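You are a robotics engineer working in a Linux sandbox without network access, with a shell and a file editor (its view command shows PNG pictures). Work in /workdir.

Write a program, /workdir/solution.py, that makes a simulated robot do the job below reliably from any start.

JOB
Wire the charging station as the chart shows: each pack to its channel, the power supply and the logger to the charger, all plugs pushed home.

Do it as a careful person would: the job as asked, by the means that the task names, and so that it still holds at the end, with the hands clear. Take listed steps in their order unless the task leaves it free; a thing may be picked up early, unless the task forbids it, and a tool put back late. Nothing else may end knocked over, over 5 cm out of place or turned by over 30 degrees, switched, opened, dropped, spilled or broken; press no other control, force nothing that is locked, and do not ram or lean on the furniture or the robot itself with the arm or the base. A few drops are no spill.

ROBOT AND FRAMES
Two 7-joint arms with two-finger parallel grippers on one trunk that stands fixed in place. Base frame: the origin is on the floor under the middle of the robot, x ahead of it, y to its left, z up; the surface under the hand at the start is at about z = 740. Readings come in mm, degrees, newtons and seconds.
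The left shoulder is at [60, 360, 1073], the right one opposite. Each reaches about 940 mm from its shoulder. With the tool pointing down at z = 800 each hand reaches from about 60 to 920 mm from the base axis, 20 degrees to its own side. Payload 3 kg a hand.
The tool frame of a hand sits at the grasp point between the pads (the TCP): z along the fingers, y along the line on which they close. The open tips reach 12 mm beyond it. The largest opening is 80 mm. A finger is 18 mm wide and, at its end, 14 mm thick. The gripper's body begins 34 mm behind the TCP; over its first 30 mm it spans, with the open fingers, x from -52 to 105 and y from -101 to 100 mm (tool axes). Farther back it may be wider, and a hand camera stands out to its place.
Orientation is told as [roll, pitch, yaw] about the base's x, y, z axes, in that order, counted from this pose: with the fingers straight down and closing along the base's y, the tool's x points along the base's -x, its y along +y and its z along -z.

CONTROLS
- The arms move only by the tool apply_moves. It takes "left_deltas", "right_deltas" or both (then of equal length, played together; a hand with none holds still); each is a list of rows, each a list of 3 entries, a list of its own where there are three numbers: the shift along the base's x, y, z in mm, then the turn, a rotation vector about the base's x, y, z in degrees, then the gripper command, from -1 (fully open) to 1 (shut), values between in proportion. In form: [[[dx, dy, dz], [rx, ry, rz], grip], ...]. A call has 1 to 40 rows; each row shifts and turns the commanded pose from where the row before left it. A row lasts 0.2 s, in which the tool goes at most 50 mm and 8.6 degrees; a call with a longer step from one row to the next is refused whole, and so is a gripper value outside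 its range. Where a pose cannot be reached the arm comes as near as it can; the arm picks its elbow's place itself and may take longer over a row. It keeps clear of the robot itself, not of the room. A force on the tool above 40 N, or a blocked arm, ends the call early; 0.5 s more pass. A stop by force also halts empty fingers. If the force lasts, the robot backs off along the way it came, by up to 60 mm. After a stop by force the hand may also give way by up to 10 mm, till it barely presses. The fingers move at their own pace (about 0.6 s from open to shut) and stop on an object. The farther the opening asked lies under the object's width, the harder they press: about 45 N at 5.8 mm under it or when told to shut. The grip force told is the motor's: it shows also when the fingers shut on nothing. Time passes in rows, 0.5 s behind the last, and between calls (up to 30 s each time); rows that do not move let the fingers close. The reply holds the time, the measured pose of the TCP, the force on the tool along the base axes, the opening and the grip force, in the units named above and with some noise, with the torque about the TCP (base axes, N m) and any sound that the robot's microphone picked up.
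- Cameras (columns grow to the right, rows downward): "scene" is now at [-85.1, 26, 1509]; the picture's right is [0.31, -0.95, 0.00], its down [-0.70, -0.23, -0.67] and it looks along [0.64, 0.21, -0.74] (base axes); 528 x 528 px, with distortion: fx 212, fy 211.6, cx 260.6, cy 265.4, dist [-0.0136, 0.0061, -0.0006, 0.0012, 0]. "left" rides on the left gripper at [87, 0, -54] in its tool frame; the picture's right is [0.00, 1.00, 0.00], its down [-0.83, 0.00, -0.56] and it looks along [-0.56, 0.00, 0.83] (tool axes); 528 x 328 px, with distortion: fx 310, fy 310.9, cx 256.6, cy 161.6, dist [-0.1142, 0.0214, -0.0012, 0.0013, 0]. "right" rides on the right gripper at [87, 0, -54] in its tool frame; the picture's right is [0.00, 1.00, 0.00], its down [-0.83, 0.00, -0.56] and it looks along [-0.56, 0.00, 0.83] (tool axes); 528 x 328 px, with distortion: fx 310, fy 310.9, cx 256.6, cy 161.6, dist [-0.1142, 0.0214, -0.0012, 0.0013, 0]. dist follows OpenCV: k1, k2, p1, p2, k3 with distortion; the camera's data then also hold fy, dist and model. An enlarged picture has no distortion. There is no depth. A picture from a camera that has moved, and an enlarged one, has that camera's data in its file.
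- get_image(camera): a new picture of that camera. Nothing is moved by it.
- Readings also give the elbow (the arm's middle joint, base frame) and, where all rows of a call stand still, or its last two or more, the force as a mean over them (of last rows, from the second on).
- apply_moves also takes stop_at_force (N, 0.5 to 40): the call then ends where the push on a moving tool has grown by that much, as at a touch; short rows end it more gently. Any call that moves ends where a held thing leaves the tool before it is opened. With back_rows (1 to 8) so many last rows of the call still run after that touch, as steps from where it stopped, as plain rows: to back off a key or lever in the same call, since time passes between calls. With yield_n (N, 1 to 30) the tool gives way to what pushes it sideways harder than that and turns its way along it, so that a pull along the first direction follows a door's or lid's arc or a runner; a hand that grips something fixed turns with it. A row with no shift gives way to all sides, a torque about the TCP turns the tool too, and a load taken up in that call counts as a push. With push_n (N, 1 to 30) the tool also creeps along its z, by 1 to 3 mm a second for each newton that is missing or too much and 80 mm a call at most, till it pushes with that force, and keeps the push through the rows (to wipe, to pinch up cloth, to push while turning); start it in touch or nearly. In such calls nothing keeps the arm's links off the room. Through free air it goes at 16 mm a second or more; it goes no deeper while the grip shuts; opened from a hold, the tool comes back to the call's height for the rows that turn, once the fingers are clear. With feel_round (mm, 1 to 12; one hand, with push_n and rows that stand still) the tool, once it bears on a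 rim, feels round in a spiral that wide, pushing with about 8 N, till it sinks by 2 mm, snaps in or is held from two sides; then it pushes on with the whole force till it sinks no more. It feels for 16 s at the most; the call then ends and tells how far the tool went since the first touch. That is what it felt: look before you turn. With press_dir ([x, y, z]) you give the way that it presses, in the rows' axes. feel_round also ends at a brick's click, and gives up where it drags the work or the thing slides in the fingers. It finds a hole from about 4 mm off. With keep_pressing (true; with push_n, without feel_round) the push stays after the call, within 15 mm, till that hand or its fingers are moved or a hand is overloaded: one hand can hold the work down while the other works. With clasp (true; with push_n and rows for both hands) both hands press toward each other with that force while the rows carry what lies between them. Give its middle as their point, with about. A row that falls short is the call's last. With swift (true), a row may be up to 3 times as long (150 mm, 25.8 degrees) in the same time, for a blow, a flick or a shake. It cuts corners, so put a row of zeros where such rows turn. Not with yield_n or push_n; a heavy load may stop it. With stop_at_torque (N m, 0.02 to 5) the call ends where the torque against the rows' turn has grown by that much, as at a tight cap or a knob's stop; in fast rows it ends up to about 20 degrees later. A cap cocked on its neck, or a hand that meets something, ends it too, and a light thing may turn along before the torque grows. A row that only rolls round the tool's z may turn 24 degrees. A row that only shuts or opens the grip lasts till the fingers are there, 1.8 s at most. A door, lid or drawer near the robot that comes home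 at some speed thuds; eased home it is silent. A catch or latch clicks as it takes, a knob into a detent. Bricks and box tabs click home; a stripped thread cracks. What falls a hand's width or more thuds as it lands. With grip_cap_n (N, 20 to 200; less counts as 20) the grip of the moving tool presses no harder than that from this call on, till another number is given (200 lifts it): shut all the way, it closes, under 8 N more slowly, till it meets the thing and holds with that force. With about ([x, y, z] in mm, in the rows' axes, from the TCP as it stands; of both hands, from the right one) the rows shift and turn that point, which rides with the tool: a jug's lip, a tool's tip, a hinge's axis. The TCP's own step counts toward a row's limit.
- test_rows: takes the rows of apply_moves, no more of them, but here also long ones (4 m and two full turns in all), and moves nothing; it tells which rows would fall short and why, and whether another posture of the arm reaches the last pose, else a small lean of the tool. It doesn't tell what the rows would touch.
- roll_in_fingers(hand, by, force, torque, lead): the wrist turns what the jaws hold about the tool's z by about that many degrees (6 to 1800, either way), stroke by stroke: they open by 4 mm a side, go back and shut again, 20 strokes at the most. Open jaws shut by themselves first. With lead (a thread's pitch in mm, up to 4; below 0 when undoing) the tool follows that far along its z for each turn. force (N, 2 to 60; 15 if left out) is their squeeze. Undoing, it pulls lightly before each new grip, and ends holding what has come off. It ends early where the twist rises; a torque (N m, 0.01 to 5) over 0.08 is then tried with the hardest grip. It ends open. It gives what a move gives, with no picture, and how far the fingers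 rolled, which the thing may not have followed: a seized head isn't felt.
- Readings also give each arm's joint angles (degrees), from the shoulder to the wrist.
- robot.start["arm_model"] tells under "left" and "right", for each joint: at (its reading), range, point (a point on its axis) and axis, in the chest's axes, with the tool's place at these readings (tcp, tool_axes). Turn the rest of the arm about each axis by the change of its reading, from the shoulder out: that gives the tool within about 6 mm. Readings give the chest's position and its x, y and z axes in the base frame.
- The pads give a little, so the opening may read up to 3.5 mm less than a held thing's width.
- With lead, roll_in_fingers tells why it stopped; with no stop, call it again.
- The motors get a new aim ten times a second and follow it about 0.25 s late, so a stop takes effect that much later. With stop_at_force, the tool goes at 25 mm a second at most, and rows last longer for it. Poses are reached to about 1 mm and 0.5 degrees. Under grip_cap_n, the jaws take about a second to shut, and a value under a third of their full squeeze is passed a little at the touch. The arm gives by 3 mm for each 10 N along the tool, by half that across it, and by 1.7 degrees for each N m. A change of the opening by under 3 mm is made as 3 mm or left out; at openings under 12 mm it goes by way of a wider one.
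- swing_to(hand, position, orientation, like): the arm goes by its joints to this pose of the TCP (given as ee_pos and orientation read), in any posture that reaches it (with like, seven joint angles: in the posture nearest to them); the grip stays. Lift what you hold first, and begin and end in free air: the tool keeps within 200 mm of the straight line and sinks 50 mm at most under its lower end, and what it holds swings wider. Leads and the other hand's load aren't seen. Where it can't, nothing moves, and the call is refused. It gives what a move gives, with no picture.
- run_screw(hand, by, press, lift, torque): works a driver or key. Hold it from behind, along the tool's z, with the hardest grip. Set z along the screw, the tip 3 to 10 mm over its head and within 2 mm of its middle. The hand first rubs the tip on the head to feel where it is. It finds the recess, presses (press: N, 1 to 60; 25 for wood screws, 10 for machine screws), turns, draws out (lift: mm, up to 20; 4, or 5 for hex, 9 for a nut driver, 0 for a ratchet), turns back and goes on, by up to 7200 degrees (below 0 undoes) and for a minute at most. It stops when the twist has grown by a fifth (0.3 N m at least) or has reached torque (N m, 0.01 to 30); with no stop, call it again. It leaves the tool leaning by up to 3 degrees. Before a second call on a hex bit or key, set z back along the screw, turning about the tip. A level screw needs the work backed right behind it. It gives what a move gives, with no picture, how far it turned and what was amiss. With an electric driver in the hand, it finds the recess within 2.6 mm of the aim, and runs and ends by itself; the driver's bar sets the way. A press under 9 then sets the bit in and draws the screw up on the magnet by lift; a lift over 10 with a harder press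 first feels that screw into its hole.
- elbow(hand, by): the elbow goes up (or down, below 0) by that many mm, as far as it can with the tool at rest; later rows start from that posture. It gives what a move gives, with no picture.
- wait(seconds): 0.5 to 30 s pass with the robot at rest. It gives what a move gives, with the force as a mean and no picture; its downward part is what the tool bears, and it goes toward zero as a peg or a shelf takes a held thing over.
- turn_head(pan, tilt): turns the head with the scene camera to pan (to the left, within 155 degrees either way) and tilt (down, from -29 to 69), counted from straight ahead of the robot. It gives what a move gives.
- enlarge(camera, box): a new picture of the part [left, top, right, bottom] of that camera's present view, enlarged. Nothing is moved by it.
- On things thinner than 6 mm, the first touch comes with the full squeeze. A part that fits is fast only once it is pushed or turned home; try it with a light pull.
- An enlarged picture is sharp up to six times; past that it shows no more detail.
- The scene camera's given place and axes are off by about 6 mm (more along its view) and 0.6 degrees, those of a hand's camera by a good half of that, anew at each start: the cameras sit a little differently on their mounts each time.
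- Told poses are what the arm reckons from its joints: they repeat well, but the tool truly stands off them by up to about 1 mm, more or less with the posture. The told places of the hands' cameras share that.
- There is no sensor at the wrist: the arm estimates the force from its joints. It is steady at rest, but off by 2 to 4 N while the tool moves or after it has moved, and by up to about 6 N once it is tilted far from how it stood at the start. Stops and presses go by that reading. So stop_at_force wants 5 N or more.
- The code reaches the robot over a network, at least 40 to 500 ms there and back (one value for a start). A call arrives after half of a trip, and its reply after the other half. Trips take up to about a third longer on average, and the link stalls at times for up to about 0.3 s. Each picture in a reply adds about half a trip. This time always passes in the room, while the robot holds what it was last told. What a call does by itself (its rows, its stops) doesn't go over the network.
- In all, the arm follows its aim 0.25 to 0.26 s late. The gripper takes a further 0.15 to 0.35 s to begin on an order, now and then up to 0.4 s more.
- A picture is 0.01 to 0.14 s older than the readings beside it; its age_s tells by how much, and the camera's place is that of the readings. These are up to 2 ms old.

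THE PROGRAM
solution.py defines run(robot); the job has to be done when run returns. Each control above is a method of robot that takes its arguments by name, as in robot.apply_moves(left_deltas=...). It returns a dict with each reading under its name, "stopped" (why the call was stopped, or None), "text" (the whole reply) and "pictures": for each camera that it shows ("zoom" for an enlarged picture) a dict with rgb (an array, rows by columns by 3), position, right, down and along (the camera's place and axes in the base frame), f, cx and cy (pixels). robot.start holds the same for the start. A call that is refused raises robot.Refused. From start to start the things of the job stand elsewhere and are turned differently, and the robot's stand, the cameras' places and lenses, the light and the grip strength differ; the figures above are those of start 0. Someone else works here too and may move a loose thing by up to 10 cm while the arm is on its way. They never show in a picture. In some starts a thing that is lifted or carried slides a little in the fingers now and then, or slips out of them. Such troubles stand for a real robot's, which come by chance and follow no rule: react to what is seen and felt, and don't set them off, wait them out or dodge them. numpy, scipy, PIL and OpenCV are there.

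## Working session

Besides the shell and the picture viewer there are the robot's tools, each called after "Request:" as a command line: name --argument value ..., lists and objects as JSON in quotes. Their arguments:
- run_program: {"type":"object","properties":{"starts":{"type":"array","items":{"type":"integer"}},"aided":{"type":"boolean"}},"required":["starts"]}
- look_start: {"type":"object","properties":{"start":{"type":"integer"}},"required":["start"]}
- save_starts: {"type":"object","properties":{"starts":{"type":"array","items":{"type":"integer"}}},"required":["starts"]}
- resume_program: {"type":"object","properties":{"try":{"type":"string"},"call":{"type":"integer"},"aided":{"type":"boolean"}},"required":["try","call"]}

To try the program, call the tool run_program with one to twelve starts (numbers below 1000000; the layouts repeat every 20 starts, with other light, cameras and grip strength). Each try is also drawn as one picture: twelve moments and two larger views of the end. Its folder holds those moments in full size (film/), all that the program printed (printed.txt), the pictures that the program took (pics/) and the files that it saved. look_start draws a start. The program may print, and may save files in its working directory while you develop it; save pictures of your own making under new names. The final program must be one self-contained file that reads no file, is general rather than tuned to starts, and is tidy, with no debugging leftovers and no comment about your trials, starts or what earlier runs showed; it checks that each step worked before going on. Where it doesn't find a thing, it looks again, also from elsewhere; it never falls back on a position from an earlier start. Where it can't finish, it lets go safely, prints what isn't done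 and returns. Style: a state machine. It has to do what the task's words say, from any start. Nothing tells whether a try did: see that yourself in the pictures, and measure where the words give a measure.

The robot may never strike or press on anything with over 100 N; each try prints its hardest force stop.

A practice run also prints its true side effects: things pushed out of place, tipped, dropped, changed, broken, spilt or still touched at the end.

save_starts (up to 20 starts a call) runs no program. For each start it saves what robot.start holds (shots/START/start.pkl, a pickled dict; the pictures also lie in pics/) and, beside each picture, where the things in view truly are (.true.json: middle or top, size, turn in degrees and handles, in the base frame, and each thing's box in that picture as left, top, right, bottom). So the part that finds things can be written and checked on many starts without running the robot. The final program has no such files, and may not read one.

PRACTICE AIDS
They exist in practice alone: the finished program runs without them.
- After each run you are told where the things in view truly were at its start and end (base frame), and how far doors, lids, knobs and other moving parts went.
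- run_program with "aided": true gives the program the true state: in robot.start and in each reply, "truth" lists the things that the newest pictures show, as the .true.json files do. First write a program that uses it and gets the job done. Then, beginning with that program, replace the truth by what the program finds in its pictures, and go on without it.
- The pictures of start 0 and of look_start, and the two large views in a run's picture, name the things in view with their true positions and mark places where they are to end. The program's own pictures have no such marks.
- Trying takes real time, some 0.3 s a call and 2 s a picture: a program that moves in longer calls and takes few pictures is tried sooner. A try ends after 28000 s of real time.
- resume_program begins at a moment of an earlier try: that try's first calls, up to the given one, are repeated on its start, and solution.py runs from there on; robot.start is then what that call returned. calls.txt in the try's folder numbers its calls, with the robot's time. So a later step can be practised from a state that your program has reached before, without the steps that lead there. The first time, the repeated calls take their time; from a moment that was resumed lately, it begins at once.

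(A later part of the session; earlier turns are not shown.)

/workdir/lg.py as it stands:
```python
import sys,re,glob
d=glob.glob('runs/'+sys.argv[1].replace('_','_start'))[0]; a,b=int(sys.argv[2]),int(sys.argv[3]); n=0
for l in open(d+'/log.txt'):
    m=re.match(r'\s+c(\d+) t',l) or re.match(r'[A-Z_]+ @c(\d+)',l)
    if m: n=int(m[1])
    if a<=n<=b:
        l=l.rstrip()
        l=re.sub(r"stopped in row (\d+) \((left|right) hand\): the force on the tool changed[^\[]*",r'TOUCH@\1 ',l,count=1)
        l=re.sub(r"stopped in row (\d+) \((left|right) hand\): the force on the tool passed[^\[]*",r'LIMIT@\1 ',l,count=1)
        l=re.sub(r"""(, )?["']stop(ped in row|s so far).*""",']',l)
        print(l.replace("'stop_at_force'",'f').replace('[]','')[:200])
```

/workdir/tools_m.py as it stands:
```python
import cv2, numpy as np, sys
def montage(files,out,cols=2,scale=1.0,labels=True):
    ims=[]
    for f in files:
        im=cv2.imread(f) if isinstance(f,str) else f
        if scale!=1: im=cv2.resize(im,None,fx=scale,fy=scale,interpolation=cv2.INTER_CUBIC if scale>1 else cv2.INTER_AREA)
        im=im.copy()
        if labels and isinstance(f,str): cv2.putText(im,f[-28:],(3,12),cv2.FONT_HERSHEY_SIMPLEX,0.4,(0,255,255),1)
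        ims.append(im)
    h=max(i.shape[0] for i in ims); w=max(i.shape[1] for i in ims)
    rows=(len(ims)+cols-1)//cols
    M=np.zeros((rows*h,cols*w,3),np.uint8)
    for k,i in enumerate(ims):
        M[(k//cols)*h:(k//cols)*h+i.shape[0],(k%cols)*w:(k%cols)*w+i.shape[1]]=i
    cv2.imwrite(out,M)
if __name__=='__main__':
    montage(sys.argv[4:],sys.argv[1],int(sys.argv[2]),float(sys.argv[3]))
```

Request:
run_program --starts '[107,84,85,88,89,90,91,92,93,94,95,101]'

```text
start 107: the program ran to its end; ended at 1486 s after 703 calls; force stops 0; side effects: none; picture: runs/026_start107/film.png
truly, at the start (base frame, mm): black power lead middle [503.0, 149.0, 743.0]; black power plug middle [623.0, 175.0, 746.0], turned -89.0 degrees; black power plug middle [624.0, 127.0, 746.0], turned -89.0 degrees; red charging lead middle [498.0, 364.0, 743.0]; yellow charging plug middle [615.0, 405.0, 746.0], turned -85.0 degrees; yellow charging plug middle [619.0, 355.0, 746.0], turned -84.0 degrees; red charging lead middle [560.0, 325.0, 744.0]; yellow charging plug middle [677.0, 285.0, 746.0], turned -121.0 degrees; yellow charging plug middle [652.0, 244.0, 746.0], turned -121.0 degrees; red charging lead middle [452.0, -19.0, 743.0]; yellow charging plug middle [575.0, -15.0, 746.0], turned -100.0 degrees; yellow charging plug middle [567.0, -62.0, 746.0], turned -100.0 degrees; red charging lead middle [516.0, -147.0, 743.0]; yellow charging plug middle [631.0, -102.0, 746.0], turned -80.0 degrees; yellow charging plug middle [639.0, -149.0, 746.0], turned -80.0 degrees; white data lead middle [567.0, 9.0, 743.0]
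truly, at the end (base frame, mm): black power lead middle [583.0, 307.0, 759.0]; red charging lead middle [565.0, 288.0, 753.0]; yellow charging plug middle [691.0, 350.0, 772.0], turned -90.0 degrees; yellow charging plug middle [651.0, 165.0, 748.0], turned -111.0 degrees; red charging lead middle [587.0, 198.0, 755.0]; yellow charging plug middle [691.0, 145.0, 772.0], turned -90.0 degrees; yellow charging plug middle [691.0, 185.0, 772.0], turned -90.0 degrees; red charging lead middle [573.0, 11.0, 758.0]; yellow charging plug middle [691.0, 65.0, 772.0], turned -90.0 degrees; yellow charging plug middle [691.0, -40.0, 772.0], turned -90.0 degrees; red charging lead middle [582.0, 3.0, 755.0]; yellow charging plug middle [691.0, 106.0, 772.0], turned -90.0 degrees; yellow charging plug middle [691.0, -100.0, 772.0], turned -90.0 degrees; white data lead middle [586.0, -55.0, 757.0]; white data plug middle [691.0, 25.0, 772.0], turned -90.0 degrees; white data plug middle [692.0, -170.0, 772.0], turned -90.0 degrees
Not done: the right plug is not home in the inner left pack

start 84: the program ran to its end; ended at 678 s after 361 calls; force stops 1, the hardest at 40 N; side effects: none; picture: runs/026_start84/film.png
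truly, at the start (base frame, mm): black power lead middle [481.0, 204.0, 743.0]; black power plug middle [597.0, 165.0, 746.0], turned -114.0 degrees; black power plug middle [575.0, 122.0, 746.0], turned -117.0 degrees; red charging lead middle [507.0, 438.0, 743.0]; yellow charging plug middle [630.0, 443.0, 746.0], turned -99.0 degrees; yellow charging plug middle [623.0, 396.0, 746.0], turned -99.0 degrees; red charging lead middle [548.0, 221.0, 744.0]; yellow charging plug middle [651.0, 288.0, 746.0], turned -69.0 degrees; yellow charging plug middle [667.0, 243.0, 746.0], turned -67.0 degrees; red charging lead middle [548.0, -15.0, 743.0]; yellow charging plug middle [671.0, -15.0, 746.0], turned -101.0 degrees; yellow charging plug middle [661.0, -62.0, 746.0], turned -101.0 degrees; red charging lead middle [445.0, -174.0, 743.0]; yellow charging plug middle [552.0, -115.0, 746.0], turned -72.0 degrees; yellow charging plug middle [567.0, -160.0, 746.0], turned -72.0 degrees; white data lead middle [516.0, 117.0, 743.0]
truly, at the end (base frame, mm): black power lead middle [584.0, 308.0, 754.0]; black power plug middle [692.0, 420.0, 772.0], turned -90.0 degrees; black power plug middle [692.0, 225.0, 772.0], turned -90.0 degrees; red charging lead middle [589.0, 261.0, 758.0]; yellow charging plug middle [691.0, 350.0, 772.0], turned -90.0 degrees; yellow charging plug middle [691.0, 145.0, 772.0], turned -90.0 degrees; red charging lead middle [578.0, 258.0, 754.0]; yellow charging plug middle [691.0, 290.0, 772.0], turned -90.0 degrees; yellow charging plug middle [691.0, 185.0, 772.0], turned -90.0 degrees; red charging lead middle [586.0, -14.0, 755.0]; yellow charging plug middle [691.0, 105.0, 772.0], turned -90.0 degrees; yellow charging plug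 middle [691.0, -100.0, 772.0], turned -90.0 degrees; red charging lead middle [573.0, 15.0, 756.0]; yellow charging plug middle [691.0, 65.0, 772.0], turned -90.0 degrees; yellow charging plug middle [691.0, -40.0, 772.0], turned -90.0 degrees; white data lead middle [587.0, -65.0, 755.0]
All twelve plugs are home.

start 85: the program ran to its end; ended at 687 s after 362 calls; force stops 1, the hardest at 40 N; side effects: none; picture: runs/026_start85/film.png
truly, at the start (base frame, mm): black power lead middle [366.0, 95.0, 743.0]; black power plug middle [486.0, 126.0, 746.0], turned -89.0 degrees; black power plug middle [487.0, 81.0, 746.0], turned -88.0 degrees; red charging lead middle [364.0, 317.0, 743.0]; yellow charging plug middle [458.0, 397.0, 746.0], turned -61.0 degrees; yellow charging plug middle [481.0, 355.0, 746.0], turned -61.0 degrees; red charging lead middle [458.0, 200.0, 743.0]; yellow charging plug middle [560.0, 268.0, 746.0], turned -67.0 degrees; yellow charging plug middle [578.0, 223.0, 746.0], turned -67.0 degrees; red charging lead middle [358.0, -22.0, 743.0]; yellow charging plug middle [481.0, -25.0, 746.0], turned -102.0 degrees; yellow charging plug middle [471.0, -72.0, 746.0], turned -102.0 degrees; red charging lead middle [455.0, -119.0, 743.0]; yellow charging plug middle [577.0, -133.0, 746.0], turned -107.0 degrees; yellow charging plug middle [562.0, -178.0, 746.0], turned -107.0 degrees; white data lead middle [449.0, 75.0, 743.0]
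truly, at the end (base frame, mm): black power lead middle [480.0, 323.0, 757.0]; black power plug middle [592.0, 420.0, 772.0], turned -90.0 degrees; black power plug middle [592.0, 225.0, 772.0], turned -90.0 degrees; red charging lead middle [482.0, 246.0, 757.0]; yellow charging plug middle [591.0, 350.0, 772.0], turned -90.0 degrees; yellow charging plug middle [591.0, 145.0, 772.0], turned -90.0 degrees; red charging lead middle [474.0, 241.0, 754.0]; yellow charging plug middle [591.0, 290.0, 772.0], turned -90.0 degrees; yellow charging plug middle [591.0, 185.0, 772.0], turned -90.0 degrees; red charging lead middle [473.0, 13.0, 755.0]; yellow charging plug middle [591.0, 65.0, 772.0], turned -90.0 degrees; yellow charging plug middle [591.0, -40.0, 772.0], turned -90.0 degrees; red charging lead middle [487.0, -9.0, 759.0]; yellow charging plug middle [591.0, 105.0, 772.0], turned -90.0 degrees; yellow charging plug middle [591.0, -100.0, 772.0], turned -90.0 degrees; white data lead middle [483.0, -57.0, 758.0]
All twelve plugs are home.

start 88: the program ran to its end; ended at 763 s after 368 calls; force stops 1, the hardest at 40 N; side effects: none; picture: runs/026_start88/film.png
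truly, at the start (base frame, mm): black power lead middle [422.0, 186.0, 743.0]; black power plug middle [540.0, 223.0, 746.0], turned -84.0 degrees; black power plug middle [545.0, 175.0, 746.0], turned -84.0 degrees; red charging lead middle [344.0, 403.0, 743.0]; yellow charging plug middle [465.0, 425.0, 746.0], turned -91.0 degrees; yellow charging plug middle [464.0, 377.0, 746.0], turned -91.0 degrees; red charging lead middle [379.0, 322.0, 743.0]; yellow charging plug middle [501.0, 333.0, 746.0], turned -96.0 degrees; yellow charging plug middle [496.0, 285.0, 746.0], turned -96.0 degrees; red charging lead middle [422.0, -81.0, 743.0]; yellow charging plug middle [522.0, -16.0, 746.0], turned -73.0 degrees; yellow charging plug middle [546.0, -59.0, 746.0], turned -69.0 degrees; red charging lead middle [401.0, -142.0, 744.0]; yellow charging plug middle [519.0, -131.0, 746.0], turned -96.0 degrees; yellow charging plug middle [522.0, -159.0, 746.0], turned -88.0 degrees; white data lead middle [354.0, 121.0, 743.0]
truly, at the end (base frame, mm): black power lead middle [487.0, 313.0, 754.0]; black power plug middle [592.0, 420.0, 772.0], turned -90.0 degrees; black power plug middle [592.0, 225.0, 772.0], turned -90.0 degrees; red charging lead middle [473.0, 235.0, 756.0]; yellow charging plug middle [591.0, 290.0, 772.0], turned -90.0 degrees; yellow charging plug middle [591.0, 185.0, 772.0], turned -90.0 degrees; red charging lead middle [485.0, 262.0, 756.0]; yellow charging plug middle [591.0, 350.0, 772.0], turned -90.0 degrees; yellow charging plug middle [591.0, 145.0, 772.0], turned -90.0 degrees; red charging lead middle [482.0, 2.0, 756.0]; yellow charging plug middle [591.0, 105.0, 772.0], turned -90.0 degrees; yellow charging plug middle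 [591.0, -100.0, 772.0], turned -90.0 degrees; red charging lead middle [473.0, 10.0, 756.0]; yellow charging plug middle [591.0, 65.0, 772.0], turned -90.0 degrees; yellow charging plug middle [591.0, -40.0, 772.0], turned -90.0 degrees; white data lead middle [480.0, -74.0, 757.0]
All twelve plugs are home.

start 89: the program ran to its end; ended at 1157 s after 599 calls; force stops 1, the hardest at 40 N; side effects: none; picture: runs/026_start89/film.png
truly, at the start (base frame, mm): black power lead middle [569.0, 155.0, 744.0]; black power plug middle [651.0, 133.0, 746.0], turned -69.0 degrees; black power plug middle [668.0, 88.0, 746.0], turned -70.0 degrees; red charging lead middle [528.0, 427.0, 743.0]; yellow charging plug middle [650.0, 409.0, 746.0], turned -110.0 degrees; yellow charging plug middle [633.0, 364.0, 746.0], turned -110.0 degrees; red charging lead middle [443.0, 211.0, 743.0]; yellow charging plug middle [564.0, 228.0, 746.0], turned -89.0 degrees; yellow charging plug middle [561.0, 179.0, 746.0], turned -93.0 degrees; red charging lead middle [534.0, 10.0, 743.0]; yellow charging plug middle [656.0, -5.0, 746.0], turned -108.0 degrees; yellow charging plug middle [641.0, -50.0, 746.0], turned -108.0 degrees; red charging lead middle [538.0, -144.0, 743.0]; yellow charging plug middle [652.0, -97.0, 746.0], turned -79.0 degrees; yellow charging plug middle [661.0, -144.0, 746.0], turned -79.0 degrees; white data lead middle [460.0, 111.0, 743.0]
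truly, at the end (base frame, mm): black power lead middle [599.0, 318.0, 765.0]; black power plug middle [692.0, 420.0, 772.0], turned -90.0 degrees; black power plug middle [692.0, 225.0, 772.0], turned 85.0 degrees; red charging lead middle [588.0, 267.0, 754.0]; yellow charging plug middle [691.0, 350.0, 772.0], turned -90.0 degrees; yellow charging plug middle [691.0, 145.0, 772.0], turned -90.0 degrees; red charging lead middle [590.0, 267.0, 754.0]; yellow charging plug middle [691.0, 290.0, 772.0], turned -90.0 degrees; yellow charging plug middle [691.0, 185.0, 771.0], turned -90.0 degrees; red charging lead middle [574.0, 9.0, 754.0]; yellow charging plug middle [691.0, 65.0, 772.0], turned -90.0 degrees; yellow charging plug middle [691.0, -40.0, 772.0], turned -90.0 degrees; red charging lead middle [582.0, 3.0, 757.0]; yellow charging plug middle [691.0, 105.0, 772.0], turned -90.0 degrees; yellow charging plug middle [691.0, -100.0, 772.0], turned -90.0 degrees; white data lead middle [581.0, -74.0, 757.0]
All twelve plugs are home.

start 90: the program ran to its end; ended at 812 s after 430 calls; force stops 0; side effects: none; picture: runs/026_start90/film.png
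truly, at the start (base frame, mm): black power lead middle [490.0, 165.0, 744.0]; black power plug middle [619.0, 167.0, 746.0], turned -99.0 degrees; black power plug middle [599.0, 115.0, 746.0], turned -101.0 degrees; red charging lead middle [485.0, 336.0, 743.0]; yellow charging plug middle [586.0, 405.0, 746.0], turned -67.0 degrees; yellow charging plug middle [605.0, 361.0, 746.0], turned -67.0 degrees; red charging lead middle [554.0, 327.0, 746.0]; yellow charging plug middle [665.0, 370.0, 746.0], turned -79.0 degrees; yellow charging plug middle [674.0, 323.0, 746.0], turned -79.0 degrees; red charging lead middle [444.0, 39.0, 743.0]; yellow charging plug middle [564.0, 62.0, 746.0], turned -90.0 degrees; yellow charging plug middle [564.0, 14.0, 746.0], turned -90.0 degrees; red charging lead middle [555.0, -50.0, 743.0]; yellow charging plug middle [670.0, -6.0, 746.0], turned -80.0 degrees; yellow charging plug middle [678.0, -53.0, 746.0], turned -80.0 degrees; white data lead middle [568.0, 186.0, 743.0]
truly, at the end (base frame, mm): black power lead middle [584.0, 303.0, 757.0]; black power plug middle [692.0, 420.0, 772.0], turned -90.0 degrees; black power plug middle [692.0, 225.0, 772.0], turned -90.0 degrees; red charging lead middle [585.0, 260.0, 759.0]; yellow charging plug middle [691.0, 350.0, 772.0], turned -90.0 degrees; yellow charging plug middle [691.0, 145.0, 772.0], turned -90.0 degrees; red charging lead middle [580.0, 264.0, 758.0]; yellow charging plug middle [691.0, 290.0, 772.0], turned -90.0 degrees; yellow charging plug middle [691.0, 185.0, 772.0], turned -90.0 degrees; red charging lead middle [583.0, 0.0, 756.0]; yellow charging plug middle [691.0, 105.0, 772.0], turned -90.0 degrees; yellow charging plug middle [691.0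, -100.0, 772.0], turned -90.0 degrees; red charging lead middle [580.0, -11.0, 755.0]; yellow charging plug middle [691.0, 65.0, 771.0], turned -90.0 degrees; yellow charging plug middle [691.0, -40.0, 772.0], turned -90.0 degrees; white data lead middle [582.0, -65.0, 754.0]
All twelve plugs are home.

start 91: the program ran to its end; ended at 759 s after 382 calls; force stops 2, the hardest at 40 N; side effects: none; picture: runs/026_start91/film.png
truly, at the start (base frame, mm): black power lead middle [528.0, 183.0, 743.0]; black power plug middle [651.0, 172.0, 746.0], turned -106.0 degrees; black power plug middle [637.0, 126.0, 746.0], turned -106.0 degrees; red charging lead middle [506.0, 436.0, 743.0]; yellow charging plug middle [628.0, 429.0, 746.0], turned -105.0 degrees; yellow charging plug middle [616.0, 382.0, 746.0], turned -105.0 degrees; red charging lead middle [592.0, 267.0, 743.0]; yellow charging plug middle [702.0, 321.0, 746.0], turned -75.0 degrees; yellow charging plug middle [714.0, 275.0, 746.0], turned -75.0 degrees; red charging lead middle [504.0, 54.0, 743.0]; yellow charging plug middle [622.0, 19.0, 746.0], turned -117.0 degrees; yellow charging plug middle [599.0, -24.0, 746.0], turned -118.0 degrees; red charging lead middle [542.0, -102.0, 743.0]; yellow charging plug middle [656.0, -148.0, 746.0], turned -123.0 degrees; yellow charging plug middle [629.0, -188.0, 746.0], turned -123.0 degrees; white data lead middle [608.0, 84.0, 743.0]
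truly, at the end (base frame, mm): black power lead middle [630.0, 322.0, 756.0]; black power plug middle [741.0, 420.0, 772.0], turned -90.0 degrees; black power plug middle [742.0, 225.0, 772.0], turned -90.0 degrees; red charging lead middle [632.0, 247.0, 759.0]; yellow charging plug middle [741.0, 350.0, 772.0], turned -90.0 degrees; yellow charging plug middle [741.0, 145.0, 772.0], turned -90.0 degrees; red charging lead middle [623.0, 236.0, 754.0]; yellow charging plug middle [741.0, 290.0, 772.0], turned -90.0 degrees; yellow charging plug middle [741.0, 185.0, 772.0], turned -90.0 degrees; red charging lead middle [624.0, 10.0, 754.0]; yellow charging plug middle [741.0, 65.0, 772.0], turned -90.0 degrees; yellow charging plug middle [741.0, -39.0, 772.0], turned -90.0 degrees; red charging lead middle [635.0, -7.0, 759.0]; yellow charging plug middle [741.0, 105.0, 772.0], turned -90.0 degrees; yellow charging plug middle [741.0, -99.0, 772.0], turned -90.0 degrees; white data lead middle [635.0, -52.0, 756.0]
All twelve plugs are home.

start 92: the program ran to its end; ended at 829 s after 380 calls; force stops 0; side effects: none; picture: runs/026_start92/film.png
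truly, at the start (base frame, mm): black power lead middle [608.0, 252.0, 743.0]; black power plug middle [731.0, 244.0, 746.0], turned -104.0 degrees; black power plug middle [719.0, 198.0, 746.0], turned -104.0 degrees; red charging lead middle [546.0, 472.0, 743.0]; yellow charging plug middle [662.0, 511.0, 746.0], turned -82.0 degrees; yellow charging plug middle [668.0, 464.0, 746.0], turned -82.0 degrees; red charging lead middle [489.0, 315.0, 743.0]; yellow charging plug middle [607.0, 348.0, 746.0], turned -86.0 degrees; yellow charging plug middle [611.0, 300.0, 746.0], turned -87.0 degrees; red charging lead middle [548.0, -66.0, 743.0]; yellow charging plug middle [640.0, 17.0, 746.0], turned -59.0 degrees; yellow charging plug middle [665.0, -26.0, 746.0], turned -60.0 degrees; red charging lead middle [599.0, 16.0, 743.0]; yellow charging plug middle [716.0, 53.0, 746.0], turned -84.0 degrees; yellow charging plug middle [722.0, 5.0, 746.0], turned -84.0 degrees; white data lead middle [504.0, 152.0, 743.0]
truly, at the end (base frame, mm): black power lead middle [645.0, 357.0, 761.0]; black power plug middle [742.0, 275.0, 772.0], turned 164.0 degrees; red charging lead middle [623.0, 293.0, 758.0]; yellow charging plug middle [741.0, 340.0, 772.0], turned -90.0 degrees; yellow charging plug middle [741.0, 235.0, 772.0], turned -90.0 degrees; red charging lead middle [632.0, 297.0, 756.0]; yellow charging plug middle [741.0, 400.0, 772.0], turned -90.0 degrees; yellow charging plug middle [741.0, 195.0, 772.0], turned -90.0 degrees; red charging lead middle [632.0, 54.0, 757.0]; yellow charging plug middle [741.0, 155.0, 772.0], turned -90.0 degrees; yellow charging plug middle [741.0, -50.0, 772.0], turned -90.0 degrees; red charging lead middle [624.0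, 57.0, 753.0]; yellow charging plug middle [741.0, 115.0, 772.0], turned -90.0 degrees; yellow charging plug middle [741.0, 10.0, 772.0], turned -90.0 degrees; white data lead middle [630.0, -23.0, 757.0]; white data plug middle [741.0, 75.0, 772.0], turned -90.0 degrees
All twelve plugs are home.

start 93: the program ran to its end; ended at 944 s after 416 calls; force stops 0; side effects: none; picture: runs/026_start93/film.png
truly, at the start (base frame, mm): black power lead middle [458.0, 194.0, 743.0]; black power plug middle [578.0, 226.0, 746.0], turned -86.0 degrees; black power plug middle [581.0, 178.0, 746.0], turned -86.0 degrees; red charging lead middle [405.0, 369.0, 743.0]; yellow charging plug middle [526.0, 394.0, 746.0], turned -89.0 degrees; yellow charging plug middle [526.0, 346.0, 746.0], turned -89.0 degrees; red charging lead middle [467.0, 310.0, 743.0]; yellow charging plug middle [587.0, 337.0, 746.0], turned -89.0 degrees; yellow charging plug middle [588.0, 289.0, 746.0], turned -89.0 degrees; red charging lead middle [413.0, -12.0, 743.0]; yellow charging plug middle [536.0, -23.0, 746.0], turned -107.0 degrees; yellow charging plug middle [522.0, -69.0, 746.0], turned -107.0 degrees; red charging lead middle [471.0, -135.0, 743.0]; yellow charging plug middle [588.0, -98.0, 746.0], turned -84.0 degrees; yellow charging plug middle [593.0, -146.0, 746.0], turned -84.0 degrees; white data lead middle [494.0, 14.0, 743.0]
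truly, at the end (base frame, mm): black power lead middle [540.0, 318.0, 757.0]; black power plug middle [642.0, 225.0, 772.0], turned -90.0 degrees; red charging lead middle [533.0, 258.0, 758.0]; yellow charging plug middle [641.0, 350.0, 772.0], turned -90.0 degrees; yellow charging plug middle [641.0, 145.0, 772.0], turned -90.0 degrees; red charging lead middle [524.0, 239.0, 754.0]; yellow charging plug middle [641.0, 185.0, 772.0], turned -90.0 degrees; red charging lead middle [524.0, 17.0, 754.0]; yellow charging plug middle [641.0, 65.0, 772.0], turned -90.0 degrees; yellow charging plug middle [641.0, -40.0, 772.0], turned -90.0 degrees; red charging lead middle [545.0, -26.0, 761.0]; yellow charging plug middle [641.0, 105.0, 772.0], turned -90.0 degrees; yellow charging plug middle [641.0, -100.0, 772.0], turned -90.0 degrees; white data lead middle [564.0, -48.0, 759.0]; white data plug middle [642.0, -170.0, 772.0], turned -90.0 degrees; white data plug middle [641.0, 25.0, 772.0], turned -90.0 degrees
All twelve plugs are home.

start 94: the program ran to its end; ended at 661 s after 344 calls; force stops 0; side effects: none; picture: runs/026_start94/film.png
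truly, at the start (base frame, mm): black power lead middle [477.0, 322.0, 743.0]; black power plug middle [600.0, 319.0, 746.0], turned -103.0 degrees; black power plug middle [590.0, 272.0, 746.0], turned -103.0 degrees; red charging lead middle [493.0, 601.0, 743.0]; yellow charging plug middle [612.0, 570.0, 746.0], turned -116.0 degrees; yellow charging plug middle [591.0, 527.0, 746.0], turned -116.0 degrees; red charging lead middle [491.0, 440.0, 743.0]; yellow charging plug middle [612.0, 456.0, 746.0], turned -94.0 degrees; yellow charging plug middle [609.0, 408.0, 746.0], turned -94.0 degrees; red charging lead middle [476.0, 75.0, 744.0]; yellow charging plug middle [597.0, 76.0, 746.0], turned -103.0 degrees; yellow charging plug middle [591.0, 28.0, 746.0], turned -103.0 degrees; red charging lead middle [382.0, -72.0, 743.0]; yellow charging plug middle [497.0, -29.0, 746.0], turned -81.0 degrees; yellow charging plug middle [505.0, -77.0, 746.0], turned -81.0 degrees; white data lead middle [442.0, 101.0, 743.0]
truly, at the end (base frame, mm): black power lead middle [535.0, 403.0, 756.0]; black power plug middle [642.0, 520.0, 772.0], turned -90.0 degrees; black power plug middle [642.0, 325.0, 772.0], turned -90.0 degrees; red charging lead middle [523.0, 336.0, 758.0]; yellow charging plug middle [641.0, 390.0, 772.0], turned -90.0 degrees; yellow charging plug middle [641.0, 285.0, 772.0], turned -90.0 degrees; red charging lead middle [535.0, 360.0, 756.0]; yellow charging plug middle [641.0, 450.0, 772.0], turned -90.0 degrees; yellow charging plug middle [641.0, 245.0, 772.0], turned -90.0 degrees; red charging lead middle [544.0, 87.0, 756.0]; yellow charging plug middle [641.0, 205.0, 772.0], turned -90.0 degrees; yellow charging plug middle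 [641.0, 0.0, 772.0], turned -90.0 degrees; red charging lead middle [523.0, 114.0, 756.0]; yellow charging plug middle [641.0, 165.0, 772.0], turned -90.0 degrees; yellow charging plug middle [641.0, 60.0, 772.0], turned -90.0 degrees; white data lead middle [532.0, 34.0, 755.0]
All twelve plugs are home.

start 95: the program ran to its end; ended at 941 s after 474 calls; force stops 2, the hardest at 40 N; side effects: none; picture: runs/026_start95/film.png
truly, at the start (base frame, mm): black power lead middle [420.0, 333.0, 743.0]; black power plug middle [541.0, 307.0, 746.0], turned -113.0 degrees; black power plug middle [521.0, 262.0, 746.0], turned -111.0 degrees; red charging lead middle [398.0, 471.0, 743.0]; yellow charging plug middle [505.0, 532.0, 746.0], turned -71.0 degrees; yellow charging plug middle [520.0, 487.0, 746.0], turned -71.0 degrees; red charging lead middle [376.0, 314.0, 745.0]; yellow charging plug middle [474.0, 392.0, 746.0], turned -58.0 degrees; yellow charging plug middle [490.0, 352.0, 746.0], turned -58.0 degrees; red charging lead middle [368.0, 99.0, 743.0]; yellow charging plug middle [490.0, 84.0, 746.0], turned -109.0 degrees; yellow charging plug middle [475.0, 38.0, 746.0], turned -109.0 degrees; red charging lead middle [434.0, -111.0, 743.0]; yellow charging plug middle [535.0, -41.0, 746.0], turned -66.0 degrees; yellow charging plug middle [554.0, -85.0, 746.0], turned -66.0 degrees; white data lead middle [378.0, 173.0, 743.0]
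truly, at the end (base frame, mm): black power lead middle [490.0, 403.0, 758.0]; black power plug middle [592.0, 325.0, 771.0], turned -90.0 degrees; red charging lead middle [473.0, 337.0, 757.0]; yellow charging plug middle [591.0, 390.0, 772.0], turned -90.0 degrees; yellow charging plug middle [591.0, 285.0, 772.0], turned -90.0 degrees; red charging lead middle [484.0, 355.0, 756.0]; yellow charging plug middle [591.0, 450.0, 772.0], turned -90.0 degrees; yellow charging plug middle [591.0, 245.0, 772.0], turned -90.0 degrees; red charging lead middle [484.0, 86.0, 753.0]; yellow charging plug middle [591.0, 205.0, 771.0], turned -90.0 degrees; yellow charging plug middle [591.0, 0.0, 772.0], turned -90.0 degrees; red charging lead middle [479.0, 90.0, 755.0]; yellow charging plug middle [591.0, 165.0, 772.0], turned -90.0 degrees; yellow charging plug middle [591.0, 60.0, 772.0], turned -90.0 degrees; white data lead middle [487.0, 44.0, 761.0]; white data plug middle [591.0, 125.0, 772.0], turned -90.0 degrees
All twelve plugs are home.

start 101: the program ran to its end; ended at 729 s after 347 calls; force stops 0; side effects: none; picture: runs/026_start101/film.png
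truly, at the start (base frame, mm): black power lead middle [603.0, 318.0, 745.0]; black power plug middle [722.0, 285.0, 746.0], turned -116.0 degrees; black power plug middle [699.0, 241.0, 746.0], turned -118.0 degrees; red charging lead middle [543.0, 491.0, 743.0]; yellow charging plug middle [666.0, 484.0, 746.0], turned -104.0 degrees; yellow charging plug middle [654.0, 438.0, 746.0], turned -104.0 degrees; red charging lead middle [643.0, 313.0, 743.0]; yellow charging plug middle [749.0, 375.0, 746.0], turned -71.0 degrees; yellow charging plug middle [764.0, 329.0, 746.0], turned -70.0 degrees; red charging lead middle [584.0, 32.0, 743.0]; yellow charging plug middle [706.0, 28.0, 746.0], turned -103.0 degrees; yellow charging plug middle [696.0, -19.0, 746.0], turned -103.0 degrees; red charging lead middle [615.0, -128.0, 743.0]; yellow charging plug middle [731.0, -90.0, 746.0], turned -83.0 degrees; yellow charging plug middle [737.0, -138.0, 746.0], turned -83.0 degrees; white data lead middle [657.0, 143.0, 743.0]
truly, at the end (base frame, mm): black power lead middle [712.0, 357.0, 760.0]; black power plug middle [792.0, 470.0, 772.0], turned -88.0 degrees; black power plug middle [792.0, 275.0, 772.0], turned -90.0 degrees; red charging lead middle [678.0, 309.0, 757.0]; yellow charging plug middle [791.0, 340.0, 772.0], turned -90.0 degrees; yellow charging plug middle [791.0, 235.0, 772.0], turned -90.0 degrees; red charging lead middle [712.0, 341.0, 762.0]; yellow charging plug middle [791.0, 400.0, 772.0], turned -90.0 degrees; yellow charging plug middle [791.0, 195.0, 772.0], turned -91.0 degrees; red charging lead middle [686.0, 40.0, 757.0]; yellow charging plug middle [791.0, 155.0, 772.0], turned -90.0 degrees; yellow charging plug middle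 [791.0, -50.0, 772.0], turned -90.0 degrees; red charging lead middle [676.0, 44.0, 757.0]; yellow charging plug middle [791.0, 115.0, 772.0], turned -90.0 degrees; yellow charging plug middle [791.0, 10.0, 772.0], turned -90.0 degrees; white data lead middle [686.0, 0.0, 754.0]
All twelve plugs are home.
```

```bash
cd /workdir && python3 show.py 026_107 | cut -c1-200 | tail -120
```

```text
c49 0b y PLUG_IN>4 l 0.3 |ok
c65 0a y PLUG_IN>2 l 2.9 SLIDE |ok
c83 1a y PLUG_IN>1 l 0.0 |ok
c99 5a b PLUG_IN>0 l 3.1 SLIDE ENTRY |ok
c120 5b b PLUG_IN>3 l 0.0 |ok
c136 1b y PLUG_IN>5 l 4.2 ENTRY |TAKE: something is in the way of the yellow plug
c150 2a y PLUG_IN>7 l 2.6 |ok
c166 4a w PLUG_IN>8 l 0.8 (pitch -6 z 10) |ok
c182 4b w PLUG_IN>11 r 0.0 SLIDE |ok
c200 2b y PULL>9 l 10.2
c214 1b y PLUG_IN>5 l 10.3 SLIDE ENTRY |TAKE: the fingers did not get a clean hold of the yellow lead
c230 2b y PULL>9 l 10.4
c244 2b y PLUG_IN>9 r 0.0 |ok
c260 3b y PLUG_IN>6 l 2.8 |ok
c276 3a y PLUG_IN>10 r 8.3 SLIDE ENTRY |ok
c297 1b y PLUG_IN>5 l 6.9 ENTRY |TAKE: something is in the way of the yellow plug
c311 1b y PLUG_IN>5 l 8.6 ENTRY |TAKE: something is in the way of the yellow plug
c325 1b y PLUG_IN>5 l 13.7 SLIDE ENTRY |POP@c332 |TAKE: something is in the way of the yellow plug
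c340 0a y PRESS>2 l 0.0 |PRESS: the fingers did not get round the seated yellow plug
c354 0a y PRESS>2 l 7.0 |PRESS: the fingers did not get round the seated yellow plug
c368 0a y PRESS>2 l 14.0 |PRESS: the fingers did not get round the seated yellow plug
c382 5b b PRESS>3 l 0.0 |POP@c388 |ok
c395 4b w PRESS>11 r 0.0 |POP@c401 |ok
c408 3a y PRESS>10 l 0.0 |POP@c414 |ok
c421 5a b PRESS>0 l 0.0 |POP@c427 |ok
c434 0b y PRESS>4 l 0.0 |POP@c440 |ok
c447 3b y PRESS>6 l 0.0 |POP@c453 |ok
c460 4a w PRESS>8 l 0.0 |POP@c466 |ok
c473 2b y PRESS>9 l 0.0 |POP@c479 |ok
c486 1a y PRESS>1 l 0.0 |POP@c492 |ok
c499 2a y PRESS>7 l 0.0 |POP@c505 |ok
c512 1b y PULL>5 l 14.3
c526 1b y PLUG_IN>5 l 15.4 SLIDE ENTRY |TAKE: something is in the way of the yellow plug
c540 1b y PULL>5 l 14.9
c553 1b y PLUG_IN>5 l 12.0 SLIDE ENTRY |TAKE: something is in the way of the yellow plug
c567 1b y SHIFT>5 l 11.8 SLIDE ENTRY (pitch 0 z 10) |laydown
c586 1b y DRAG>5 l 17.2 SLIDE (pitch 10 z 8)
c598 1b y PULL>5 l 13.2
c611 1b y PLUG_IN>5 l 7.0 SLIDE |ok
c701 - b SECURE>0 l 0 |Not done: the right plug is not home in the inner left pack
```

```bash
cd /workdir && python3 lg.py 026_107 325 382 | cut -c1-230; python3 show.py 026_107 136 150 297 311 325 340 354 382 611 >/dev/null
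```

```text
CHOOSE @c325
    rank 1b>5:9.4
    0a:S2 0b:S4 1a:S1 1b:(-48,156,9)C 2a:S7 2b:S9 3a:S10 3b:S6 4a:S8 4b:S11 5a:S0 5b:S3
    -> 1b yellow PLUG_IN goal 5 left cost 13.7 [-59.7 156.6  14.4] yaw 9 tilt 10 open 34  SLIDE ENTRY [-2.8 17.8  0. ]
APPROACH @c325
   c326 t690.0 l n10 [-59.5 156.   84.9] y-33 p-7.8 w 33.9 F [-0.7, -0.3, -1.5] J 36 30 -26 122 37 27 -52
   c328 t692.7 l n8 [-59.7 156.8  75.9] y9 p-10.3 w 33.9 F [1.3, -1.9, -0.3] J 48 36 -36 123 43 23 -12
    near yellow [-49.7 156.4   6. ] 11 shift [-1.3  0.6] 2 q 1
TAKE @c329
   c330 t695.5 l n2 [-59.6 157.   76. ] y9 p-10.3 w 0.0 F [1.1, -1.6, -0.3] J 48 36 -36 123 43 23 -13
   c331 t700.0 l n19 [-60.3 157.1  27. ] y11 p-9.8 w 0.0 F [0.0, 0.7, 0.5] J 44 42 -31 120 49 20 -14 {f: 8}
   c332 t701.8 l n2 [-60.3 156.9  27. ] y11 p-9.8 w 33.9 F [-0.8, -2.3, 1.1] J 44 42 -31 120 49 20 -14   ['heard: pop']
   c333 t703.3 l n8 [-60.9 156.   24.9] y11 p-9.8 w 34.2 F [2.3, -0.7, 1.0] J 44 42 -31 120 50 20 -14 {f: 8} TOUCH@4 
   c334 t704.5 l n2 [-60.8 156.3  24.9] y11 p-9.8 w 34.2 F [2.5, -1.0, 0.8] J 44 42 -31 120 50 20 -14
TAKE: something is in the way of the yellow plug
RECOVER @c334
   c335 t705.8 l n3 [-61.1 156.7  56.3] y11 p-9.8 w 33.9 F [0.9, -1.1, -1.4] J 47 38 -35 122 46 22 -11
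   c336 t708.4 l n9 [-55.4 156.5 200. ] y11 p-0.4 w 50.1 F [0.7, -1.3, -2.4] J 56 25 -51 117 25 49 2
   c337 t711.1 l n10 [-239.1  444.2  290.3] y-0 p0.1 w 50.1 F [1.7, -3.1, -1.0] J 38 -30 -62 138 -30 60 -4
   c338 t712.6 ELBOW {'hand': 'left', 'by': 240} [38.1, 421.0, 1393.2] [460.3, 569.3, 1029.9] J [14.4, -17.7, -40.8, 139.6, -13.8, 55.0, -17.3] None ['left hand out of reach, approached as far as the 
SURVEY @c338
CHOOSE @c340
    0a:S2? 0b:S4? 1a:S1? 1b:(-40,128,6)C 2a:S7? 2b:S9? 3a:S10? 3b:S6? 4a:S8? 4b:S11? 5a:S0? 5b:S3?
    -> 0a yellow PRESS goal 2 left cost 0.0 [-20. 165.  38.] yaw 0 tilt 15 open 35
APPROACH @c340
   c341 t718.8 l n12 [-20.7 165.6  76.3] y0 p-14.7 w 35.0 F [-0.1, -0.3, -1.2] J 27 34 -18 120 25 14 -10
PRESS @c341
   c342 t720.1 l n3 [-18.6 165.2  56.6] y-0 p-15.2 w 35.0 F [2.1, -1.2, 0.2] J 24 36 -15 119 27 12 -12
   c343 t722.3 l n9 [-20.2 165.2  44.2] y-0 p-15.2 w 35.0 F [1.9, -2.2, 1.5] J 23 38 -13 119 27 11 -13 {f: 6} TOUCH@7 
   c344 t723.6 l n3 [-20.4 164.4  57.1] y-0 p-15.2 w 35.0 F [1.1, -0.4, -1.8] J 24 36 -15 119 27 12 -12
   c345 t724.8 l n2 [-19.6 168.6  56.8] y-0 p-14.7 w 35.0 F [0.2, -2.5, -2.0] J 24 36 -15 119 26 13 -12
   c346 t727.0 l n9 [-19.8 168.   45.4] y-0 p-15.2 w 35.0 F [0.5, -1.2, 1.3] J 22 38 -13 119 27 11 -13 {f: 6} TOUCH@7 
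   c347 t728.1 l n2 [-20.  167.9  56.6] y-0 p-15.2 w 35.0 F [0.8, -1.6, -1.0] J 23 36 -14 119 26 12 -12
   c348 t729.3 l n2 [-19.5 162.4  57.1] y-0 p-15.2 w 35.0 F [1.2, 0.8, 0.9] J 24 36 -15 119 26 12 -12
   c349 t731.8 l n9 [-20.  161.7  42.5] y-0 p-14.7 w 35.0 F [-0.3, -1.6, 2.7] J 24 38 -14 118 26 11 -11 {f: 6} TOUCH@9 
   c350 t733.1 l n3 [-20.  162.   56.5] y-0 p-14.7 w 35.0 F [1.2, -3.3, 0.5] J 25 36 -16 119 25 13 -11
PRESS: the fingers did not get round the seated yellow plug
RECOVER @c350
   c351 t735.6 l n9 [-20.1 162.2 199.8] y-0 p-0.3 w 50.1 F [1.4, -0.7, -1.8] J 29 23 -24 110 12 49 -2
   c352 t739.3 l n11 [-239.4  443.2  289.8] y-0 p0.3 w 50.1 F [0.8, -2.2, -0.8] J 15 -18 -41 140 -15 55 -16
SURVEY @c352
CHOOSE @c354
    0a:S2? 0b:S4? 1a:S1? 1b:(-41,129,7)C 2a:S7? 2b:S9? 3a:S10? 3b:S6? 4a:S8? 4b:S11? 5a:S0? 5b:S3?
    -> 0a yellow PRESS goal 2 left cost 7.0 [-20. 165.  38.] yaw 0 tilt 15 open 35
APPROACH @c354
   c355 t745.3 l n12 [-19.5 164.9  76. ] y-0 p-15.1 w 35.0 F [-0.5, -1.6, 0.2] J 28 34 -19 120 28 14 -13
PRESS @c355
   c356 t746.6 l n3 [-19.2 165.2  56.8] y0 p-15.1 w 35.0 F [0.7, -0.6, 0.6] J 25 36 -16 119 30 13 -15
   c357 t749.0 l n9 [-19.7 164.7  43.3] y-0 p-15.0 w 35.0 F [0.9, -2.0, 0.5] J 25 38 -15 118 30 11 -15 {f: 6} TOUCH@8 
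   c358 t750.3 l n3 [-19.8 164.7  56.9] y-0 p-15.0 w 35.0 F [1.3, -0.4, -0.2] J 26 37 -17 119 29 13 -14
   c359 t751.5 l n2 [-20.  168.3  56.9] y0 p-15.0 w 35.0 F [0.1, -1.1, 0.3] J 26 36 -17 119 29 13 -14
   c360 t753.7 l n9 [-21.  168.6  44. ] y0 p-15.0 w 35.0 F [1.3, -0.8, 0.8] J 24 38 -15 118 30 11 -15 {f: 6} TOUCH@7 
   c361 t755.0 l n3 [-19.8 168.6  57.7] y-0 p-15.0 w 35.0 F [2.8, -1.1, -2.0] J 25 36 -16 119 29 13 -14
   c362 t756.2 l n2 [-20.3 161.5  56.5] y-0 p-15.0 w 35.0 F [1.3, 0.0, 1.1] J 26 36 -16 119 29 13 -14
   c363 t758.7 l n9 [-20.4 162.3  42.7] y-0 p-15.0 w 35.0 F [0.7, -0.7, 0.3] J 25 38 -15 118 30 11 -14 {f: 6} TOUCH@9 
   c364 t760.1 l n3 [-20.5 162.1  56.6] y-0 p-15.0 w 35.0 F [0.4, -1.8, -0.2] J 26 36 -16 119 29 12 -14
PRESS: the fingers did not get round the seated yellow plug
RECOVER @c364
   c365 t762.6 l n9 [-20.7 162.2 199.8] y0 p-0.1 w 50.1 F [1.2, 1.2, -0.6] J 31 24 -27 110 14 50 -2
   c366 t765.5 l n11 [-239.3  444.4  290.9] y0 p-0.1 w 50.1 F [2.4, -1.9, -0.1] J 18 -19 -44 140 -16 55 -16
SURVEY @c366
CHOOSE @c368
    0a:S2? 0b:S4? 1a:S1? 1b:(-42,131,9)C 2a:S7? 2b:S9? 3a:S10? 3b:S6? 4a:S8? 4b:S11? 5a:S0? 5b:S3?
    -> 0a yellow PRESS goal 2 left cost 14.0 [-20. 165.  38.] yaw 0 tilt 15 open 35
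APPROACH @c368
   c369 t771.3 l n12 [-19.4 165.1  75.4] y-0 p-14.8 w 35.0 F [1.0, 0.1, 1.4] J 30 35 -20 119 31 16 -15
PRESS @c369
   c370 t772.6 l n3 [-19.9 164.9  57. ] y-0 p-14.8 w 35.0 F [-0.4, -1.7, 1.8] J 28 37 -18 118 33 14 -16
   c371 t775.1 l n9 [-19.8 165.   43.4] y-0 p-15.3 w 35.0 F [1.7, -1.0, 1.2] J 26 39 -16 118 34 12 -18 {f: 6} TOUCH@9 
   c372 t776.5 l n3 [-20.1 165.2  56.6] y-0 p-15.3 w 35.0 F [2.6, -0.6, 0.7] J 28 37 -18 119 33 13 -17
   c373 t777.6 l n2 [-19.2 167.7  57.6] y-0 p-15.3 w 35.0 F [0.8, -2.5, -1.1] J 27 37 -18 119 32 13 -17
   c374 t779.8 l n9 [-19.9 167.8  45. ] y-0 p-14.8 w 35.0 F [1.1, -1.4, 2.2] J 26 38 -17 118 33 12 -17 {f: 6} TOUCH@7 
   c375 t780.9 l n2 [-20.1 167.8  56.1] y-0 p-14.8 w 35.0 F [0.8, -2.0, 0.3] J 27 37 -18 118 32 13 -16
   c376 t782.1 l n2 [-19.9 162.   57.4] y-0 p-15.3 w 35.0 F [1.9, -0.6, -0.5] J 28 37 -18 119 32 13 -16
   c377 t784.6 l n9 [-19.3 161.7  43.3] y0 p-14.7 w 35.0 F [1.6, -1.0, 1.4] J 27 39 -17 118 32 12 -16 {f: 6} TOUCH@9 
   c378 t785.9 l n3 [-19.8 161.9  57.4] y0 p-14.7 w 35.0 F [1.7, -3.1, -1.2] J 28 37 -18 118 32 14 -15
PRESS: the fingers did not get round the seated yellow plug
RECOVER @c378
   c379 t788.5 l n9 [-19.6 161.8 199.6] y1 p-0.2 w 50.1 F [0.9, 0.5, -0.7] J 34 24 -30 109 15 50 -3
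   c380 t791.4 l n11 [-239.6  444.1  289.7] y-0 p-0.3 w 50.1 F [1.0, -1.1, -0.6] J 20 -20 -46 140 -17 55 -15
SURVEY @c380
CHOOSE @c382
    0a:S2? 0b:S4? 1a:S1? 1b:(-42,133,10)C 2a:S7? 2b:S9? 3a:S10? 3b:S6? 4a:S8? 4b:S11? 5a:S0? 5b:S3?
    -> 5b black PRESS goal 3 left cost 0.0 [-19. 100.  38.] yaw 0 tilt 15 open 26
APPROACH @c382
```

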